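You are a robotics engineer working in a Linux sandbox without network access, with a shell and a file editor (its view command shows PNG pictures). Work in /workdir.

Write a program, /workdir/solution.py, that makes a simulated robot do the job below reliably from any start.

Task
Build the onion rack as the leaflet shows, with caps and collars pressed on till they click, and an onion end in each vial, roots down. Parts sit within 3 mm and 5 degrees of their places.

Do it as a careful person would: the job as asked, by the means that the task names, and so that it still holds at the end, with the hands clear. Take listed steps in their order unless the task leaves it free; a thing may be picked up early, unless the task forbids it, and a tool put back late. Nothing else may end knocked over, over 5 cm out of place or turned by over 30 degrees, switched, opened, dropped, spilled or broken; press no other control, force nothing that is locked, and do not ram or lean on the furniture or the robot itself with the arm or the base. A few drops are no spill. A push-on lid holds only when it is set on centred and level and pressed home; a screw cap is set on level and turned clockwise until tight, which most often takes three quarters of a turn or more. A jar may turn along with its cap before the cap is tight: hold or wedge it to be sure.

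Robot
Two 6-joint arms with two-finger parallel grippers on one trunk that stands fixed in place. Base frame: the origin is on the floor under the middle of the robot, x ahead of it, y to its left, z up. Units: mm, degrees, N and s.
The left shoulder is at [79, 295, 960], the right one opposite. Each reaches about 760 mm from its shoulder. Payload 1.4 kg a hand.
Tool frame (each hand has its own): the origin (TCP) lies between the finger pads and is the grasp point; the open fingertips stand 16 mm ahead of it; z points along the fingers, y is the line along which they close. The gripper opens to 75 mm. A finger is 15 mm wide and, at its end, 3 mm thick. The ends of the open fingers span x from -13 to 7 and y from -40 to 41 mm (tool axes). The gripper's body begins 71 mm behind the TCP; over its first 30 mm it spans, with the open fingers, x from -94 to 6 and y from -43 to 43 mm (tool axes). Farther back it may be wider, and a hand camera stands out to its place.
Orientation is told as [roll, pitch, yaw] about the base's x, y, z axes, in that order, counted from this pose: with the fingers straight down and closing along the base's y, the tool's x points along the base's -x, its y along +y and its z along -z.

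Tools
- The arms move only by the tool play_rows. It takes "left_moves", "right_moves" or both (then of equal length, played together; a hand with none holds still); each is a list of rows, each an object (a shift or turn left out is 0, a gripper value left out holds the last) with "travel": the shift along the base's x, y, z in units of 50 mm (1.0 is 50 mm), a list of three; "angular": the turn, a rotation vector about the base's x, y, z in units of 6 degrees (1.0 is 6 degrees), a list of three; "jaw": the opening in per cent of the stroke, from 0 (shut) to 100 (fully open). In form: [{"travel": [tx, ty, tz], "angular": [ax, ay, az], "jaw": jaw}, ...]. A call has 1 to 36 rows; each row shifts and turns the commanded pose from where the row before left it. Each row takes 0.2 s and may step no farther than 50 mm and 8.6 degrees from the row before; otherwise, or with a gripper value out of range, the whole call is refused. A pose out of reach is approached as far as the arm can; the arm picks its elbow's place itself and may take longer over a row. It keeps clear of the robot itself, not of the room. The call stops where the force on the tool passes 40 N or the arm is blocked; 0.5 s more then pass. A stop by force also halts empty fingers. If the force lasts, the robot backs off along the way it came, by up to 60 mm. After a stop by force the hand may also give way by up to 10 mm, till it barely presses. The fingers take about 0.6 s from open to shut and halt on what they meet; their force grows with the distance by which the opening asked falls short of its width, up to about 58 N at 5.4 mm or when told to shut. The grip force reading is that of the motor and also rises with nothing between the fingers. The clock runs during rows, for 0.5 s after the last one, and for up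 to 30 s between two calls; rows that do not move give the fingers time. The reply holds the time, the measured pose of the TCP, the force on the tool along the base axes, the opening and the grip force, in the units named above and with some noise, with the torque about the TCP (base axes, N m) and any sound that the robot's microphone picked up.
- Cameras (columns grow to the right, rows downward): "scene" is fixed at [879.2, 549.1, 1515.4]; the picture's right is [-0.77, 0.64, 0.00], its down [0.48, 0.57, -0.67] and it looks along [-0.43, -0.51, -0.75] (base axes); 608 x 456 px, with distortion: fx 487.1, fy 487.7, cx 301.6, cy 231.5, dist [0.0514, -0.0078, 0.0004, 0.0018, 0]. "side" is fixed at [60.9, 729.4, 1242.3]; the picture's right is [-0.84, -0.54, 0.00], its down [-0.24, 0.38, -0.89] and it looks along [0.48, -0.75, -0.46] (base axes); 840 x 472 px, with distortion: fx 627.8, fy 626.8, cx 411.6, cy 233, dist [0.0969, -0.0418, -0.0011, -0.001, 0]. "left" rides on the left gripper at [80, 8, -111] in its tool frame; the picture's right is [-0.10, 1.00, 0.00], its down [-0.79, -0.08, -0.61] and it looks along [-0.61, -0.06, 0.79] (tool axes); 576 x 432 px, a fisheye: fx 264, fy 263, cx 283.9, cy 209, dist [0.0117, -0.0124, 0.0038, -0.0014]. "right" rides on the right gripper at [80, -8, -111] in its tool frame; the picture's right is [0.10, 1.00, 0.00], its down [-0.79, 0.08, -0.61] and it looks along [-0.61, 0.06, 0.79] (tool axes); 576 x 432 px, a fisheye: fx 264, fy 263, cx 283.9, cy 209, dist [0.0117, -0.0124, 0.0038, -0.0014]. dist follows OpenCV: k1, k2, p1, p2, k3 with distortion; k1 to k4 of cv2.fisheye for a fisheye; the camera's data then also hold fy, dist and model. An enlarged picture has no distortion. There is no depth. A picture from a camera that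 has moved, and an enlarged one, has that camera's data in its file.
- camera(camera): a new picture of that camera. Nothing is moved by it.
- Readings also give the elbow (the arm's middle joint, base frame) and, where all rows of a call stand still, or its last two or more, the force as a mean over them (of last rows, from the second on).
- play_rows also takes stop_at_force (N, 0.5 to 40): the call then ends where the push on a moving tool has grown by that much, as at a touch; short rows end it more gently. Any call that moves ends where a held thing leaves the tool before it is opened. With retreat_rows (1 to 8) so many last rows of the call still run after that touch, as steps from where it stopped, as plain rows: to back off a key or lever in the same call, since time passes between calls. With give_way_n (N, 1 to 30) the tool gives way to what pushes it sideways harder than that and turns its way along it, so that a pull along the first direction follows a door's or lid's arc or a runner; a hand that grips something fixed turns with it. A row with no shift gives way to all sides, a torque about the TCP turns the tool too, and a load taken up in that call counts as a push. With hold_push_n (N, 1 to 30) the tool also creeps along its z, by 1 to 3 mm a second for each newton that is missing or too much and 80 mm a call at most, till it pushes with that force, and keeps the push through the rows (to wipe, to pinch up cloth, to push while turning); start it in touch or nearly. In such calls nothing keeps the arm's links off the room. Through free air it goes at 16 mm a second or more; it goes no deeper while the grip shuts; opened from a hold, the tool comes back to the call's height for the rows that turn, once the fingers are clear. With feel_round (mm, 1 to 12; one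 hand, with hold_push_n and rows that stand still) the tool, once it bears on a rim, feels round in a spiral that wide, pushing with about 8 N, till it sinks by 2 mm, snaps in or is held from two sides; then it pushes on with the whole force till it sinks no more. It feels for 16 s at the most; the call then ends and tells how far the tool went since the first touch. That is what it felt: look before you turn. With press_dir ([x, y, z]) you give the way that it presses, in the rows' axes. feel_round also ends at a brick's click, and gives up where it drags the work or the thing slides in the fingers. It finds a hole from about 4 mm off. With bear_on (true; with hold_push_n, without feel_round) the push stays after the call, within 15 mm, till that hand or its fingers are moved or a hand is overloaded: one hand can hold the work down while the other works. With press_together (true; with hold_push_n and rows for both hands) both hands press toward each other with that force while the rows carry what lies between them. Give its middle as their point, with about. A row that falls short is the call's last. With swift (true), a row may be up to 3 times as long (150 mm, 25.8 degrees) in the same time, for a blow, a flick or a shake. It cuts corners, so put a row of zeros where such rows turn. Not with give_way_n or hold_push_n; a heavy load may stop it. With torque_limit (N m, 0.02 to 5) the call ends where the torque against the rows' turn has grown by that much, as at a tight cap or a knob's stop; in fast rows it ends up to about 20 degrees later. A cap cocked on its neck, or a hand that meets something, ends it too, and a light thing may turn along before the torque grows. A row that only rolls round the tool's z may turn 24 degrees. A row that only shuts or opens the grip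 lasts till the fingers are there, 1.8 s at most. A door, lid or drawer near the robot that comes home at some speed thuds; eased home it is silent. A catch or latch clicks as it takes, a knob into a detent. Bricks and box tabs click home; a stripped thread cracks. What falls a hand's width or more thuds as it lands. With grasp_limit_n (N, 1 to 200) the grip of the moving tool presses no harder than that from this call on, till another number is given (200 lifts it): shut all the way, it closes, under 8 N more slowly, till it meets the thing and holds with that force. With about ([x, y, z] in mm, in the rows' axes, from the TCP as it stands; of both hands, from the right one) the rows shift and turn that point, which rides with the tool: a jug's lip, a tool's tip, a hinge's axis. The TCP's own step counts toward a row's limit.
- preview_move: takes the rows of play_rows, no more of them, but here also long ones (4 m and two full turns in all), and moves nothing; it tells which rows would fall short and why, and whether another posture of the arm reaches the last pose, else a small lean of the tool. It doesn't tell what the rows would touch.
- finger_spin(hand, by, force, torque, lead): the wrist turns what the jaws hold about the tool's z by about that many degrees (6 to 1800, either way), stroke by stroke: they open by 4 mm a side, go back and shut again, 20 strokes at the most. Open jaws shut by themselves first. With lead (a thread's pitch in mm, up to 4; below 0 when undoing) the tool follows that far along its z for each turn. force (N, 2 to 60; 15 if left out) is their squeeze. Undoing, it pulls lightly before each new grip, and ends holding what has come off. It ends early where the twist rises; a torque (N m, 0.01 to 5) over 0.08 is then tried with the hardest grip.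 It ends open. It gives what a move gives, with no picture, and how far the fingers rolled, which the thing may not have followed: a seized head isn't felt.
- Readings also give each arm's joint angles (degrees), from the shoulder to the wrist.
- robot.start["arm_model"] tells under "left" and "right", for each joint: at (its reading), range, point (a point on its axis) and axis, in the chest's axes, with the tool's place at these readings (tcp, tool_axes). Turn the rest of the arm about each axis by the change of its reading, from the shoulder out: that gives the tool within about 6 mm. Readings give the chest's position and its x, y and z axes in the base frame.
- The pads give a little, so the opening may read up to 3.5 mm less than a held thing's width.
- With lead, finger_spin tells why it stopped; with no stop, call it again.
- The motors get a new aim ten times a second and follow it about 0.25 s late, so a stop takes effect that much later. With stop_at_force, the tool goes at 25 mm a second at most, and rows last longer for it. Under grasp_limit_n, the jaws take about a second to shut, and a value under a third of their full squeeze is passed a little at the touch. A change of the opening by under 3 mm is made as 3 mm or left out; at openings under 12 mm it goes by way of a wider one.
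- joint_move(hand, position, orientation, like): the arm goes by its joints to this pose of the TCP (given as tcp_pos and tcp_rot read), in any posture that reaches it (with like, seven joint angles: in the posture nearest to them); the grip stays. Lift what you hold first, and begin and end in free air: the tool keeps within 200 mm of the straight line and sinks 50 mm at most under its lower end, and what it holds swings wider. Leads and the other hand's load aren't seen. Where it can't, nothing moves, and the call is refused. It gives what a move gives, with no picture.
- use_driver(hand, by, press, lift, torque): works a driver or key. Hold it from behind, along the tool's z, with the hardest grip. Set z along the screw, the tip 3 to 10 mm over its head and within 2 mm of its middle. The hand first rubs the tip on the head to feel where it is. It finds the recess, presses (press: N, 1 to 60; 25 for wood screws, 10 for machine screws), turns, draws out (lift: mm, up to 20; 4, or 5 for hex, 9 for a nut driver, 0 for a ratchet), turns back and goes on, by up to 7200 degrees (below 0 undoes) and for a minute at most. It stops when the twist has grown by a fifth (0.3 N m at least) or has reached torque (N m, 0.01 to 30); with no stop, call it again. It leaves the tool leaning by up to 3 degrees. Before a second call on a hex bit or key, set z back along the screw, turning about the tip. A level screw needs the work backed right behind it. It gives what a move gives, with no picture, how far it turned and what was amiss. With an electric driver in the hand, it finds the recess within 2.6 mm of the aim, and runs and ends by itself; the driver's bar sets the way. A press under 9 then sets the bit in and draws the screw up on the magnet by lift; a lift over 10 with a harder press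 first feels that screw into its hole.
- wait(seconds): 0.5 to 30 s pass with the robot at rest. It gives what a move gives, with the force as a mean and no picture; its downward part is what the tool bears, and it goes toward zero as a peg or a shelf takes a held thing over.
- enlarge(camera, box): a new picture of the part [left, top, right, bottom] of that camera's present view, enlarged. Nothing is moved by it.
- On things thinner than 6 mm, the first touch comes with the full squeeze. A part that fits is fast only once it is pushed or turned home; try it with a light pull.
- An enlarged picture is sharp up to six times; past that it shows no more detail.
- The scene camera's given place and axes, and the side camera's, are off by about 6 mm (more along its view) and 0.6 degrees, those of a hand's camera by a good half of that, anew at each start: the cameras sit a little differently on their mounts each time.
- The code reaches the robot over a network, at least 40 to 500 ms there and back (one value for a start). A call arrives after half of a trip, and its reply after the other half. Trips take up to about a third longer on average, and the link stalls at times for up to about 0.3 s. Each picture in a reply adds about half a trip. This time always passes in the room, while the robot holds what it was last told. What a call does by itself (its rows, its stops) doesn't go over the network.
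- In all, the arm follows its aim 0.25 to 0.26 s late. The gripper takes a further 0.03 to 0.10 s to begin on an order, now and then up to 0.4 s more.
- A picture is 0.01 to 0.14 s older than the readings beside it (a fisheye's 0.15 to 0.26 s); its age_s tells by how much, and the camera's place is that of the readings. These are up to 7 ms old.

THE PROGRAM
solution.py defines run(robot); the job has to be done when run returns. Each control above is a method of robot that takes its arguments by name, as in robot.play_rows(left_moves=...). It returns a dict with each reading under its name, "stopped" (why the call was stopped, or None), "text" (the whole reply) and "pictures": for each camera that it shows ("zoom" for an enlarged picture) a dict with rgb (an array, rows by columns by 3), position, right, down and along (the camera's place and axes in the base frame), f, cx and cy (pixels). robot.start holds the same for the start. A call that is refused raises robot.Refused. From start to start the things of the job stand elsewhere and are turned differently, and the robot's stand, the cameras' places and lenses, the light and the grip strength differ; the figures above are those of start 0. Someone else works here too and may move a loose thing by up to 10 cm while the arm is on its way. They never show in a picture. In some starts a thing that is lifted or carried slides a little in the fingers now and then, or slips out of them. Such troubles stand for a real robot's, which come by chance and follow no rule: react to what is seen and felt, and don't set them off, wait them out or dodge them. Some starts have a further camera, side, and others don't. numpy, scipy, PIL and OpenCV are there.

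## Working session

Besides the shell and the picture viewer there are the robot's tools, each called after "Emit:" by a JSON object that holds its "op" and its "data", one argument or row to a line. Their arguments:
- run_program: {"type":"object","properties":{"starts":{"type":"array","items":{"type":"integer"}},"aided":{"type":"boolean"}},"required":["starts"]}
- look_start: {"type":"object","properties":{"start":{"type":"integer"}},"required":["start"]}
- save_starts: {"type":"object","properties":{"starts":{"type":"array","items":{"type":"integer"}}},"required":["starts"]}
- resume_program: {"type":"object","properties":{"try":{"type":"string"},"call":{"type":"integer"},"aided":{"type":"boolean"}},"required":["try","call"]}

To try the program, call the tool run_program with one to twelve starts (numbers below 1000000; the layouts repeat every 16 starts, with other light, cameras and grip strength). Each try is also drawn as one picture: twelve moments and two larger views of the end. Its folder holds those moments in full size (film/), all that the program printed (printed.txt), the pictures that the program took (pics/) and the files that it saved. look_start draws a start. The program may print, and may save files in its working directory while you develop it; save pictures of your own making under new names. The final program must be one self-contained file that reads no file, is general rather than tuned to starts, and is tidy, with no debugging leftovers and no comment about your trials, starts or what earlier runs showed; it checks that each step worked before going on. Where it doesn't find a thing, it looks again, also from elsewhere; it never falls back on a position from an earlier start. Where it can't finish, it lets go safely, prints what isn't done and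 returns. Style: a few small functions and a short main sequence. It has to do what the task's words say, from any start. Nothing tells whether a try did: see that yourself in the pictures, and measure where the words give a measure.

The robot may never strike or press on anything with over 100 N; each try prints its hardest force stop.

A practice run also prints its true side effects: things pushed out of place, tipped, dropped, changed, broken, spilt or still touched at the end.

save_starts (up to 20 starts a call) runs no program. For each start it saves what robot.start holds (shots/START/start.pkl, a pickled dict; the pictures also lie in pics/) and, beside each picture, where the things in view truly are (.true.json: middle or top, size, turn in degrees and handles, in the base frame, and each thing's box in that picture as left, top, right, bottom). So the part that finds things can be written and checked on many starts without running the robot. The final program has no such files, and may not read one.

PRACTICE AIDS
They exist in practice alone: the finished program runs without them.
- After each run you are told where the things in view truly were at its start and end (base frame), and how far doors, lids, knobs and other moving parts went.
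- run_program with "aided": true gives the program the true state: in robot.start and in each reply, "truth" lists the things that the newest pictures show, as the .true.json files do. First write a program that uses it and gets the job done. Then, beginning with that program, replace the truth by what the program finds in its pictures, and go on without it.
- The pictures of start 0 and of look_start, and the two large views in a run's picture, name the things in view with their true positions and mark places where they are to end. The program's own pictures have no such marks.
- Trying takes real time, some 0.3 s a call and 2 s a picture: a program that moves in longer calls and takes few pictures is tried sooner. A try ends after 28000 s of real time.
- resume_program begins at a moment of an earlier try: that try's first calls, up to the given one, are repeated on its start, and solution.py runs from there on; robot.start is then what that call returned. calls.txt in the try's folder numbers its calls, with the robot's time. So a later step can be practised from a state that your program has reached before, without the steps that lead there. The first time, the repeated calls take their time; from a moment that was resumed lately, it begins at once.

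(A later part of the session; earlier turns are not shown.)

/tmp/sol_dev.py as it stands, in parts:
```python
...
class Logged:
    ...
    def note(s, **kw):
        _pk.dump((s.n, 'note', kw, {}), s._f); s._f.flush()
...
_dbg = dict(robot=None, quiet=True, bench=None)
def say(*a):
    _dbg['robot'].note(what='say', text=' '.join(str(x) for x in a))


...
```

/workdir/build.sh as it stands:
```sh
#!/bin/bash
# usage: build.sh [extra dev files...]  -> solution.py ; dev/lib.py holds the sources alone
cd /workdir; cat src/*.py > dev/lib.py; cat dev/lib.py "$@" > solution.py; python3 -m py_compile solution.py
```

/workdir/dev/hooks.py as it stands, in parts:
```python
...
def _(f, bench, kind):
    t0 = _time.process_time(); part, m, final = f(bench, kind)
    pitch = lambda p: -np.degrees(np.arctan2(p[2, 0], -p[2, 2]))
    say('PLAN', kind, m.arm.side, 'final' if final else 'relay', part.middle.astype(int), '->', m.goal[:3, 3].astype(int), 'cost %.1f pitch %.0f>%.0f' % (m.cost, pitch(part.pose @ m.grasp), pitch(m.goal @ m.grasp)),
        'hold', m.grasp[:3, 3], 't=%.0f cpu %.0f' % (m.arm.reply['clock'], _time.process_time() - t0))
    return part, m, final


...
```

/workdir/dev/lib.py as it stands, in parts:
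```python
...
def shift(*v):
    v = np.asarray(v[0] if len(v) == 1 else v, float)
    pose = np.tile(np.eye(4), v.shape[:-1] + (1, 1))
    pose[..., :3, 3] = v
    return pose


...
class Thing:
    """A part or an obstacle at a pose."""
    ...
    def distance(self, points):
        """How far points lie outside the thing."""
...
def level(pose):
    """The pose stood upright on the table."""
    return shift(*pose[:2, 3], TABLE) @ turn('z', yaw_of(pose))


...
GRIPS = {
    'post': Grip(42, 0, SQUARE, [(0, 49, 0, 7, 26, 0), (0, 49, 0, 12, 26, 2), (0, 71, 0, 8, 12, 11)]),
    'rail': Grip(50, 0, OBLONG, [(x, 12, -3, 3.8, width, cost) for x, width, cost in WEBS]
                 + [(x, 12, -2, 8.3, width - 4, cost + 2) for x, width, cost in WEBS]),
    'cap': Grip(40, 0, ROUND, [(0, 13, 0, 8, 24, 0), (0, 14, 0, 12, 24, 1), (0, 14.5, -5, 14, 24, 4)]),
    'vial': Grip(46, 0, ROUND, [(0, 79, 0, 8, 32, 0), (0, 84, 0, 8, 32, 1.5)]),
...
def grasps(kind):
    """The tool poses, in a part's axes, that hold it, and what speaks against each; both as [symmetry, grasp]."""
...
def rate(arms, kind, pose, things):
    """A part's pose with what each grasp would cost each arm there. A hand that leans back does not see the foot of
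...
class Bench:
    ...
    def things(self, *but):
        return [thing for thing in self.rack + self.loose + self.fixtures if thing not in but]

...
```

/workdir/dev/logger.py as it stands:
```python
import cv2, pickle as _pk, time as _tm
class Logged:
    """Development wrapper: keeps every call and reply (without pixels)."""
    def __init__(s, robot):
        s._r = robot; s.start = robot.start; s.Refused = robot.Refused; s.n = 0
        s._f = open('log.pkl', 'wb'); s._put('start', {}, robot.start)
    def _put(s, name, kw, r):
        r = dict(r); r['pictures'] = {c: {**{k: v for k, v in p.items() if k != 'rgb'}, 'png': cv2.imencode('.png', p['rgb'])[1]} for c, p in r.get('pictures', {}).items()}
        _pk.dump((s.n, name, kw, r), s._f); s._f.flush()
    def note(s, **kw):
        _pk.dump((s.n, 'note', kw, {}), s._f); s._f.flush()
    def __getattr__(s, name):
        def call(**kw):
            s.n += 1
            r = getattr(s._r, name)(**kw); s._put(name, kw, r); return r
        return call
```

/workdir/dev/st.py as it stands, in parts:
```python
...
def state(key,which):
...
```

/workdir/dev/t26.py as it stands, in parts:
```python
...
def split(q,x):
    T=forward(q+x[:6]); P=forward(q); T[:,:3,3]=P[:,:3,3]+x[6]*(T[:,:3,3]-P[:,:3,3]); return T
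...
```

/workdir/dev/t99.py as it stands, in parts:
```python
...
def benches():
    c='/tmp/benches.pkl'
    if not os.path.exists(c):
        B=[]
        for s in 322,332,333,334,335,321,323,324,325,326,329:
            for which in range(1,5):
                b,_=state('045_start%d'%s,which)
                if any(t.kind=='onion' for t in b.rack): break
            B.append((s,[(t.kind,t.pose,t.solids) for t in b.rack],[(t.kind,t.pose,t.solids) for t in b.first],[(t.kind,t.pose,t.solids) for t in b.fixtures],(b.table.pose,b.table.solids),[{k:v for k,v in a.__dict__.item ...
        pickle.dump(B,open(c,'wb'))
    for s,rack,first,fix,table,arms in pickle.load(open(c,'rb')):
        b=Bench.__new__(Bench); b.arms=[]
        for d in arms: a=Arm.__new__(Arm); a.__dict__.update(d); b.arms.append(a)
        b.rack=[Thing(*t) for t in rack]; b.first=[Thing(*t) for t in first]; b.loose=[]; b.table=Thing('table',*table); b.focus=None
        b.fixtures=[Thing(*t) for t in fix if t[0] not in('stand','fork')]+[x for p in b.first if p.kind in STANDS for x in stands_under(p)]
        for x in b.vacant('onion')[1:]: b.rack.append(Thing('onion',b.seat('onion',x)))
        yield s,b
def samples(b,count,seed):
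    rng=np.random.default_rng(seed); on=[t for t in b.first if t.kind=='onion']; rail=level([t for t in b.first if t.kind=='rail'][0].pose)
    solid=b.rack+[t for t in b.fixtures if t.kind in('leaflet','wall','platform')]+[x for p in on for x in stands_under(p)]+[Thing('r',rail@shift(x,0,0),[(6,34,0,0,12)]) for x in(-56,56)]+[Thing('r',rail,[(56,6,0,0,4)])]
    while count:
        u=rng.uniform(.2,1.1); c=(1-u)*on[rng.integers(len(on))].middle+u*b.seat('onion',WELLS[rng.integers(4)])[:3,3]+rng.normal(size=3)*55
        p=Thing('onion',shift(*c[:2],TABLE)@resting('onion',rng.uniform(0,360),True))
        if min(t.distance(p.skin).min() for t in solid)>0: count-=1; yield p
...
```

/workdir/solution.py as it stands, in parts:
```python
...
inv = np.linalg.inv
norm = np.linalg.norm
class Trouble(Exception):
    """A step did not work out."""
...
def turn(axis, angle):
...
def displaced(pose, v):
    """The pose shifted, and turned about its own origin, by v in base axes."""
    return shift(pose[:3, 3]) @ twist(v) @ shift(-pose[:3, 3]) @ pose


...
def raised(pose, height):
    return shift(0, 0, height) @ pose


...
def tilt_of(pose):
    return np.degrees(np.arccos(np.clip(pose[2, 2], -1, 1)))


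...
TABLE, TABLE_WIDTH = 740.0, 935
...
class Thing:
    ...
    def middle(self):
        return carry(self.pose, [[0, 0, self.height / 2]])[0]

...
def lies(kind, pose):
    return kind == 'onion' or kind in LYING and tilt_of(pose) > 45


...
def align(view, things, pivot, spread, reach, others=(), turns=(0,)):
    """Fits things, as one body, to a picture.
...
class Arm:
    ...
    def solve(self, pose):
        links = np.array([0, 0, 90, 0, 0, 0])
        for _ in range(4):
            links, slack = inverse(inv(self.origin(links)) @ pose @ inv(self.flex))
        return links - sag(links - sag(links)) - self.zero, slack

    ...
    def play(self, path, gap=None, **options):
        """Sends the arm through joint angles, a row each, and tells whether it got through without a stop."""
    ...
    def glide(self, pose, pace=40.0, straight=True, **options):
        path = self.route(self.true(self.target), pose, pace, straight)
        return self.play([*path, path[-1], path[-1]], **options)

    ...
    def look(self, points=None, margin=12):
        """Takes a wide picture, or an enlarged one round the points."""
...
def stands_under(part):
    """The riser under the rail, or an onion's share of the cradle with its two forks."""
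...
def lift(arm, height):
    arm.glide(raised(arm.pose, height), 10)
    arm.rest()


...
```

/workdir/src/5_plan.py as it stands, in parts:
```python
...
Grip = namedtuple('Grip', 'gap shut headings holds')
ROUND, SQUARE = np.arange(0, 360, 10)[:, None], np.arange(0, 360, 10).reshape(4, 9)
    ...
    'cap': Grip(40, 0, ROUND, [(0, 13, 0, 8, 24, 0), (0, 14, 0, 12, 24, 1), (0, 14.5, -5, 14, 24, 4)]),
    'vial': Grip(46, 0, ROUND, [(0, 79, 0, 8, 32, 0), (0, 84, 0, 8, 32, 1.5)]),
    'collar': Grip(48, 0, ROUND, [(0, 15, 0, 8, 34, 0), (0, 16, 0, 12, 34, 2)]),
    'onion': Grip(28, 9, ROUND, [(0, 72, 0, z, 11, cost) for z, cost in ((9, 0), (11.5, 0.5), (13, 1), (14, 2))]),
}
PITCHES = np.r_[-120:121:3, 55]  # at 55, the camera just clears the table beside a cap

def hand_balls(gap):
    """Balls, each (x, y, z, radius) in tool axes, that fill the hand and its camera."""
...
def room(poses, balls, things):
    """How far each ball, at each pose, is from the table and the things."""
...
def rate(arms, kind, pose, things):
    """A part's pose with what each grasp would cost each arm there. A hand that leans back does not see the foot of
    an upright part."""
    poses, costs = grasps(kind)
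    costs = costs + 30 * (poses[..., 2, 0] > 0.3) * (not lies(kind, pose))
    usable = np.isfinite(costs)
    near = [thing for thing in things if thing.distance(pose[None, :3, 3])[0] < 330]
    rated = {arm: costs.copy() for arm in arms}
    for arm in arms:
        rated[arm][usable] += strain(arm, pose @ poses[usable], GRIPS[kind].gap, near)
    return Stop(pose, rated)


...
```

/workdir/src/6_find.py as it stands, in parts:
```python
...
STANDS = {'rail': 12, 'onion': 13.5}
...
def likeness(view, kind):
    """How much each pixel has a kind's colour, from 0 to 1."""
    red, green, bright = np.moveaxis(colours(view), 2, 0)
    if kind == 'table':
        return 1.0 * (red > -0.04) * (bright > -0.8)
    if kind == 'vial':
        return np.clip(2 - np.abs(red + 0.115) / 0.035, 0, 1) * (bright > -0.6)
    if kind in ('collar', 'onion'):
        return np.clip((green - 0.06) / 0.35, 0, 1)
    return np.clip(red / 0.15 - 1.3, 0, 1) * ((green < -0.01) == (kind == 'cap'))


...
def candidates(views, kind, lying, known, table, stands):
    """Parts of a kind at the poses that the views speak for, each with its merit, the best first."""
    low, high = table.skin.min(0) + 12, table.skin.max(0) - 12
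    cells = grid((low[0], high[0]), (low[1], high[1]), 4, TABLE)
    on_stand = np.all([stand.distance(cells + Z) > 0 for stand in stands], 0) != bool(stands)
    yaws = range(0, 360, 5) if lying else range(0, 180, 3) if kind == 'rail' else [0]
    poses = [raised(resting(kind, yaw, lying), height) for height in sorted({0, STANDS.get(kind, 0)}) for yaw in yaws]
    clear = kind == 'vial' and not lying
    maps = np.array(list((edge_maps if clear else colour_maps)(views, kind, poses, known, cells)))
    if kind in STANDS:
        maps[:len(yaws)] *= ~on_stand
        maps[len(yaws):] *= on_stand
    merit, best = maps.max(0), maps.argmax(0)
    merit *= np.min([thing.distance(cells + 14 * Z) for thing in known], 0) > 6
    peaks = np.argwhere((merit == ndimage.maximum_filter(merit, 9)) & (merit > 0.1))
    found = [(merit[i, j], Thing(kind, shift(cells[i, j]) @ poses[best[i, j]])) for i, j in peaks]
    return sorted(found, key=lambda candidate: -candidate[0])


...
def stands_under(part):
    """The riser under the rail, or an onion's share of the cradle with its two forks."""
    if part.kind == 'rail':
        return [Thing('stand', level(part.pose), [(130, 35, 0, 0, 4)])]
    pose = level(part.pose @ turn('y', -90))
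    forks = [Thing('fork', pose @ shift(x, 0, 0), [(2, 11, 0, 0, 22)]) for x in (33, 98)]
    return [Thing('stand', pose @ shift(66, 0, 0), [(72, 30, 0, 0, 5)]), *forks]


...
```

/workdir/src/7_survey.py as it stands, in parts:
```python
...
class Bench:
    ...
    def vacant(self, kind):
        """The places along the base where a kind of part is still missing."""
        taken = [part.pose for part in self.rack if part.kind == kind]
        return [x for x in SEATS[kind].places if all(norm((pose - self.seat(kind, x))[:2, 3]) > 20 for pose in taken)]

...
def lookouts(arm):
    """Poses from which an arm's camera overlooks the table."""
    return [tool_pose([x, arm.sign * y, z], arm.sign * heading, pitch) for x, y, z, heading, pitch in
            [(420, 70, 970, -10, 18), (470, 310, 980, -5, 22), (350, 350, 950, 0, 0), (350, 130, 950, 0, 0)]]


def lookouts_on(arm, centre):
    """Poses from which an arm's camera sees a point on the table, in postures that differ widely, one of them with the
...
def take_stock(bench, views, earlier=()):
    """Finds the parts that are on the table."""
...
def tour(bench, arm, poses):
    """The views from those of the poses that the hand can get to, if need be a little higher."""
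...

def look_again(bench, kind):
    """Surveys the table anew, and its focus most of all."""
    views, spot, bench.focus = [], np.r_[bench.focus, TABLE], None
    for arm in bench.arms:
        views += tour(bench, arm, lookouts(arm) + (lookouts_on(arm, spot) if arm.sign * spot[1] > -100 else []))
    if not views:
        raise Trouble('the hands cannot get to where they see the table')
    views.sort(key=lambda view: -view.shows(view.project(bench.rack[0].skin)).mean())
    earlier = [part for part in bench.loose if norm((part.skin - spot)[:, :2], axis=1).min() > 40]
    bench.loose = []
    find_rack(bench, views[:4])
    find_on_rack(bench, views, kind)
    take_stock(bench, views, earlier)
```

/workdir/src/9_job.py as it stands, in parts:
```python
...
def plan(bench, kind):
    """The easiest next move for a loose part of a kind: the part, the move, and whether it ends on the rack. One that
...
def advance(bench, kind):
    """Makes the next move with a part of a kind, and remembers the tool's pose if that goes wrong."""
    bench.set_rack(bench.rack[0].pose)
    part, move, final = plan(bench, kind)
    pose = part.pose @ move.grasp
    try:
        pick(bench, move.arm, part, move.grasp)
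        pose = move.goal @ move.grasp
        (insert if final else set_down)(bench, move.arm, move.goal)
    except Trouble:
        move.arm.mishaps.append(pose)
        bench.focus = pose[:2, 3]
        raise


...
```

```bash
cd /workdir && python3 - <<'E'
def sub(p,old,new):
    s=open(p).read(); assert s.count(old)==1,(p,old,s.count(old)); open(p,'w').write(s.replace(old,new))
sub('src/6_find.py','''        return np.clip(2 - np.abs(red + 0.115) / 0.035, 0, 1) * (bright > -0.6)
''','''        return np.clip(-red / 0.06 - 0.5, 0, 1) * (bright > -0.6)
''')
sub('src/6_find.py','''    if kind in STANDS:
        maps[:len''','''    if lying or kind in STANDS:
        maps[:len''')
sub('src/6_find.py','''stand.distance(cells + Z) > 0''','''stand.distance(cells - Z) > 0''')
sub('src/6_find.py','''    """The riser under the rail, or an onion's share of the cradle with its two forks."""
    if part.kind == 'rail':
        return [Thing('stand', level(part.pose), [(130, 35, 0, 0, 4)])]
''','''    """The H-shaped riser under the rail, or an onion's share of the cradle with its two forks."""
    if part.kind == 'rail':
        pose = level(part.pose)
        bars = [Thing('bar', pose @ shift(x, 0, 0), [(9, 35, 0, 0, 4)]) for x in (-56, 56)]
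        return [Thing('stand', pose, [(100, 35, 0, -2, 0), (56, 7, 0, 0, 4)]), *bars]
''')
sub('src/6_find.py','''[(72, 30, 0, 0, 5)]''','''[(72, 30, 0, -2, 5)]''')
E
./build.sh && cd dev && export OMP_NUM_THREADS=1 OPENBLAS_NUM_THREADS=1 && sed -i "s/if t\[0\] not in('stand','fork')/if t[0] not in('stand','fork','bar')/" t99.py && cat > t100.py <<'E'
from t99 import *
base=[(0, 72, 0, z, 11, cost) for z, cost in ((9, 0), (11.5, 0.5), (13, 1), (14, 2))]
sets={'H':base,'+48':base+[(0,48,0,13,11,6)],'+48,96':base+[(0,48,0,13,11,6),(0,96,0,13,11,6)],'+deep':base+[(0,72,0,16,11,6)],
 '+40,104 deep':base+[(0,40,0,14.5,11,6),(0,104,0,14.5,11,6)],'+all':base+[(0,z,0,d,11,6) for z in(36,54,90,108) for d in (13,15.5)]+[(0,72,0,16,11,6)]}
P=[(b,p) for s,b in benches() for p in samples(b,20,s)]
def ok(b,p): return min(x.min() for x in rate(b.arms,'onion',p.pose,b.things()).costs.values())<60
left=None
for name,h in sets.items():
    if len(sys.argv)>1 and name not in ['H']+sys.argv[1:]: continue
    lib.GRIPS['onion']=lib.GRIPS['onion']._replace(holds=h); lib.grasps.cache_clear()
    bad=[x for x in (left or P) if not ok(*x)]; left=left or bad
    print(name,len(bad),'of',len(P),flush=True)
E
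timeout 570 python3 t100.py
```

```text
H 40 of 220
+48 34 of 220
+48,96 30 of 220
+deep 28 of 220
+40,104 deep 25 of 220
+all 13 of 220
```

```bash
cd /workdir/dev && export OMP_NUM_THREADS=1 OPENBLAS_NUM_THREADS=1 && python3 - <<'E'
s=open('t100.py').read()
a=s.index("sets={"); b=s.index("P=[")
s=s[:a]+"sets={'H':base}\nfor zs in (72,),(50,72),(34,53,72),(40,72,104),(34,53,72,91,110): sets[str(zs)]=base+[(0,z,2.5,13,11,6) for z in zs]\n"+s[b:]
open('t100.py','w').write(s)
E
timeout 570 python3 t100.py
```

```text
H 40 of 220
(72,) 37 of 220
(50, 72) 33 of 220
(34, 53, 72) 30 of 220
(40, 72, 104) 24 of 220
(34, 53, 72, 91, 110) 22 of 220
```

```bash
cd /workdir && python3 - <<'E'
def sub(p,old,new):
    s=open(p).read(); assert s.count(old)==1,(p,old,s.count(old)); open(p,'w').write(s.replace(old,new))
sub('src/5_plan.py','''    'onion': Grip(28, 9, ROUND, [(0, 72, 0, z, 11, cost) for z, cost in ((9, 0), (11.5, 0.5), (13, 1), (14, 2))]),
''','''    'onion': Grip(28, 9, ROUND, [(0, 72, 0, z, 11, cost) for z, cost in ((9, 0), (11.5, 0.5), (13, 1), (14, 2))]
                  + [(0, z, 2.5, 13, 11, 12) for z in (40, 72, 104)]),
''')
sub('src/5_plan.py','''A hand that leans back does not see the foot of
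    an upright part."""
    poses, costs = grasps(kind)
    costs = costs + 30 * (poses[..., 2, 0] > 0.3) * (not lies(kind, pose))
''','''A hand that leans back, or whose camera is
    nearer than the foot, does not see the foot of an upright part."""
    poses, costs = grasps(kind)
    costs = costs + 30 * ((poses[..., 2, 0] > 0.3) | (inv(poses)[..., 0, 3] > 90)) * (tilt_of(pose) < 45)
''')
sub('src/5_plan.py','''A hand that leans back, or whose camera is
    nearer than the foot, does not see the foot of an upright part."""''','''A hand that leans back, or that holds it too
    far up, does not see the foot of an upright part."""''')
sub('src/7_survey.py','''def look_again(bench, kind):
    """Surveys the table anew, and its focus most of all."""
    views, spot, bench.focus = [], np.r_[bench.focus, TABLE], None
    for arm in bench.arms:
        views += tour(bench, arm, lookouts(arm) + (lookouts_on(arm, spot) if arm.sign * spot[1] > -100 else []))
''','''def find_mouth(bench, vial):
    """Tells a fallen vial's mouth from its foot, by enlarged pictures."""
    ways = [Thing('vial', vial.pose), Thing('vial', vial.pose @ shift(0, 0, vial.height) @ turn('x', 180))]
    arm, shares = min(bench.arms, key=lambda arm: norm(arm.foot[:3, 3] - vial.middle)), np.zeros(2)
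    for _ in tour(bench, arm, lookouts_on(arm, vial.middle)):
        view = arm.look(vial.skin)
        shares += [align(view, [way], shift(way.middle), [4, 4, 1, 0.3, 0.3, 3], 7, bench.things(vial))[1]
                   for way in ways]
    vial.pose = ways[shares.argmax()].pose


def look_again(bench, kind):
    """Surveys the table anew, and its focus most of all."""
    views, spot, bench.focus = [], np.r_[bench.focus, TABLE], None
    for arm in bench.arms:
        views += tour(bench, arm, lookouts(arm) + (lookouts_on(arm, spot) if arm.sign * spot[1] > -100 else []))
''')
sub('src/7_survey.py','''    take_stock(bench, views, earlier)
''','''    take_stock(bench, views, earlier)
    for part in bench.loose:
        if part.kind == 'vial' and lies('vial', part.pose):
            find_mouth(bench, part)
''')
sub('src/9_job.py','''        bench.focus = pose[:2, 3]
''','''        bench.focus = move.arm.pose[:2, 3]
''')
E
cat > dev/exp_vial.py <<'E'


_pick = pick
def pick(bench, arm, part, grasp):
    _pick(bench, arm, part, grasp)
    if part.kind == 'vial' and tilt_of(part.pose) < 45 and _dbg.setdefault('falls', 0) < 2 and len(bench.vacant('vial')) in (3, 1):
        _dbg['falls'] += 1
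        axis = turn('z', 25 * arm.robot.n)[:3, 0]
        for sign in 1, -1:
            pose = displaced(arm.pose, np.r_[0, 0, -12, sign * 30 * axis])
            if arm.solve(pose)[1] > 0 and room(pose, hand_balls(60), bench.things()).min() > 5:
                arm.glide(pose, 15)
                break
        arm.load = None
        arm.play([arm.target] * 4, gap=70)
        lift(arm, 40)
        raise Trouble('the vial was dropped on purpose')


_find_mouth = find_mouth
def find_mouth(bench, vial):
    al, log = globals()['align'], []
    def spy(view, things, *a):
        r = al(view, things, *a); log.append(r[1])
        _dbg['robot'].note(what='align', pose=view.pose, things=[(t.kind, t.pose, t.solids) for t in things], others=[(t.kind, t.pose, t.solids) for t in a[3]],
                           pivot=a[0], spread=a[1], reach=a[2], move=r[0], share=r[1], pic=view.number, tool=view.tool, gap=view.gap, mouth=True)
        return r
    globals()['align'] = spy
    try:
        _find_mouth(bench, vial)
    finally:
        globals()['align'] = al
    say('MOUTH', vial.middle, 'dir %.0f' % np.degrees(np.arctan2(vial.pose[1, 2], vial.pose[0, 2])), np.round(log, 2).reshape(-1, 2).T.tolist())


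_install = install
def install(bench, kind):
    if kind in ('post', 'rail', 'vial'):
        _install(bench, kind)
def true_up(bench):
    pass
E
./build.sh && awk 'length>120' solution.py | wc -l; cd dev; export OMP_NUM_THREADS=1 OPENBLAS_NUM_THREADS=1; cat > t101.py <<'E'
"""redo a logged re-survey with the present code, and plan the next move"""
from st import *
import time
for arg in sys.argv[1:]:
    key,which,kind=arg.split(':'); b,views=state(key,int(which)); b.loose=[]
    b.fixtures=[t for t in b.fixtures if t.kind not in('stand','fork')]+[x for p in b.first if p.kind in STANDS for x in stands_under(p)]
    t0=time.time(); take_stock(b,views); print(key,which,[(t.kind,*t.middle.round().astype(int)) for t in b.loose if t.kind==kind].__repr__().replace('np.int64',''),'%.0fs'%(time.time()-t0))
    try:
        part,m,final=plan(b,kind); pitch=lambda p:-np.degrees(np.arctan2(p[2,0],-p[2,2]))
        print('   ',m.arm.side,final,part.middle,'->',m.goal[:3,3],'cost %.1f pitch %.0f>%.0f'%(m.cost,pitch(part.pose@m.grasp),pitch(m.goal@m.grasp)),m.grasp[:3,3],'%.0fs'%(time.time()-t0))
        if not final:
            b.loose=[t for t in b.loose if t.kind!=kind]+[Thing(kind,raised(m.goal,-3))]; part,m,final=plan(b,kind)
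            print('   ',m.arm.side,final,part.middle,'->',m.goal[:3,3],'cost %.1f pitch %.0f>%.0f'%(m.cost,pitch(part.pose@m.grasp),pitch(m.goal@m.grasp)),m.grasp[:3,3])
    except Trouble as t: print('   ',t)
E
timeout 560 python3 t101.py 045_start326:3:onion 045_start327:3:vial 042_start232:3:vial 043_start249:4:vial
```

```text
0
045_start326 3 [('onion', (537), (-38), (745))] 1s
    right False [537.45 -38.3  745.49] -> [305.72 130.   748.5 ] cost 28.2 pitch 27>27 [-12.72   0.   100.33] 43s
    left True [364.17 163.75 745.5 ] -> [ 463.64 -125.41  758.  ] cost 9.3 pitch -18>72 [-12.18   2.15  76.02]
045_start327 3 [('vial', (501), (328), (756))] 7s
    left True [500.66 327.62 755.91] -> [461.21  45.39 754.  ] cost 9.1 pitch -18>72 [-7.61  0.   81.47] 7s
042_start232 3 [('vial', (421), (-62), (756))] 7s
    no hand can take the next vial to its place
043_start249 4 [('vial', (357), (379), (756))] 7s
    left True [357.01 378.92 756.04] -> [409.41 -75.17 754.  ] cost 7.9 pitch -18>72 [-7.61  0.   81.47] 8s
```

```bash
cd /workdir && python3 - <<'E'
def sub(p,old,new):
    s=open(p).read(); assert s.count(old)==1,(p,old,s.count(old)); open(p,'w').write(s.replace(old,new))
sub('src/5_plan.py','''(0, 84, 0, 8, 32, 1.5)]),''','''(0, 84, 0, 8, 32, 1.5), (0, 40, 0, 8, 32, 12)]),''')
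sub('dev/exp_vial.py',"('post', 'rail', 'vial')","('post', 'rail', 'cap', 'vial')")
E
./build.sh && (cd dev; export OMP_NUM_THREADS=1 OPENBLAS_NUM_THREADS=1; timeout 300 python3 t101.py 042_start232:3:vial; timeout 200 python3 t_stock.py 045_start322 045_start333 | cut -c1-900); ./build.sh dev/logger.py dev/hooks.py dev/exp_vial.py
```

```text
042_start232 3 [('vial', (421), (-62), (756))] 7s
    right False [420.98 -62.01 755.98] -> [361.89 113.   759.  ] cost 26.3 pitch 24>24 [-7.31  0.   36.75] 21s
    left True [400. 135. 756.] -> [ 514.61 -146.94  754.  ] cost 7.9 pitch -18>72 [-7.61  0.   81.47]
045_start322 base 98 98 93 97 99 88 97 99 95 98 85 85 79 87 84 77 82 88 68 89 9s
   post +61x79:1/0 +58x73:3/0 -16x25:X;   rail +73x77:1 -20x21:X -19x20:X -17x18:X;   cap +70x67:1 +67x68:2 -23x39:X -22x37:X;   vial +74x49:1 +73x44:1 +56x47:2 +54x45:2 -38x33:X -38x33:X -35x32:X;   collar +83x66:X +83x83:1 +80x70:2 +78x62:X -26x32:X -25x31:X -24x33:X;   onion +53x66:2 +52x61:2 +51x58:5 +51x60:5 -48x37:X -46x30:X -46x39:X; 14s
045_start333 base 95 89 85 90 96 87 96 97 90 95 97 95 85 97 95 86 94 96 91 97 7s
   post +57x67:2/1 +51x77:1/-1;   rail +64x82:1 -36x20:X -25x33:X -21x25:X;   cap +75x66:1 +66x66:2 -32x36:X -29x49:X;   vial +69x43:1 +67x44:2 +56x50:2 +44x49:2 -40x31:X -34x42:X -34x34:27;   collar +86x85:0 +80x75:X +80x70:1 +79x69:X -28x31:X -26x35:X -26x33:X;   onion +56x57:5 +55x69:2 +55x65:3 +53x76:4 -50x32:X -49x34:X -49x31:X; 11s
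```

```bash
cd /workdir && ls && cat build.sh && wc -l src/* && ls old && cat dev/exp_vial.py && diff -rq src old/src_r; diff -rq src old/src_q
```

```text
__pycache__
build.sh
cases
dev
lib_truth.py
mont.py
old
pics
runs
shots
solution.py
src
start0
#!/bin/bash
# usage: build.sh [extra dev files...]  -> solution.py ; dev/lib.py holds the sources alone
cd /workdir; cat src/*.py > dev/lib.py; cat dev/lib.py "$@" > solution.py; python3 -m py_compile solution.py
   96 src/1_geometry.py
  159 src/2_parts.py
  183 src/3_vision.py
  246 src/4_arm.py
  170 src/5_plan.py
  219 src/6_find.py
  207 src/7_survey.py
  302 src/8_handle.py
   97 src/9_job.py
 1679 total
src_a
src_b
src_c
src_d
src_e
src_f
src_g
src_h
src_i
src_j
src_k
src_l
src_m
src_n
src_o
src_p
src_q
src_r


_pick = pick
def pick(bench, arm, part, grasp):
    _pick(bench, arm, part, grasp)
    if part.kind == 'vial' and tilt_of(part.pose) < 45 and _dbg.setdefault('falls', 0) < 2 and len(bench.vacant('vial')) in (3, 1):
        _dbg['falls'] += 1
        axis = turn('z', 25 * arm.robot.n)[:3, 0]
        for sign in 1, -1:
            pose = displaced(arm.pose, np.r_[0, 0, -12, sign * 30 * axis])
            if arm.solve(pose)[1] > 0 and room(pose, hand_balls(60), bench.things()).min() > 5:
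                arm.glide(pose, 15)
                break
        arm.load = None
        arm.play([arm.target] * 4, gap=70)
        lift(arm, 40)
        raise Trouble('the vial was dropped on purpose')


_find_mouth = find_mouth
def find_mouth(bench, vial):
    al, log = globals()['align'], []
    def spy(view, things, *a):
        r = al(view, things, *a); log.append(r[1])
        _dbg['robot'].note(what='align', pose=view.pose, things=[(t.kind, t.pose, t.solids) for t in things], others=[(t.kind, t.pose, t.solids) for t in a[3]],
                           pivot=a[0], spread=a[1], reach=a[2], move=r[0], share=r[1], pic=view.number, tool=view.tool, gap=view.gap, mouth=True)
        return r
    globals()['align'] = spy
    try:
        _find_mouth(bench, vial)
    finally:
        globals()['align'] = al
    say('MOUTH', vial.middle, 'dir %.0f' % np.degrees(np.arctan2(vial.pose[1, 2], vial.pose[0, 2])), np.round(log, 2).reshape(-1, 2).T.tolist())


_install = install
def install(bench, kind):
    if kind in ('post', 'rail', 'cap', 'vial'):
        _install(bench, kind)
def true_up(bench):
    pass
Files src/2_parts.py and old/src_r/2_parts.py differ
Files src/5_plan.py and old/src_r/5_plan.py differ
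Files src/6_find.py and old/src_r/6_find.py differ
Files src/7_survey.py and old/src_r/7_survey.py differ
Files src/8_handle.py and old/src_r/8_handle.py differ
Files src/9_job.py and old/src_r/9_job.py differ
Files src/2_parts.py and old/src_q/2_parts.py differ
Files src/5_plan.py and old/src_q/5_plan.py differ
Files src/6_find.py and old/src_q/6_find.py differ
Files src/7_survey.py and old/src_q/7_survey.py differ
Files src/8_handle.py and old/src_q/8_handle.py differ
Files src/9_job.py and old/src_q/9_job.py differ
```

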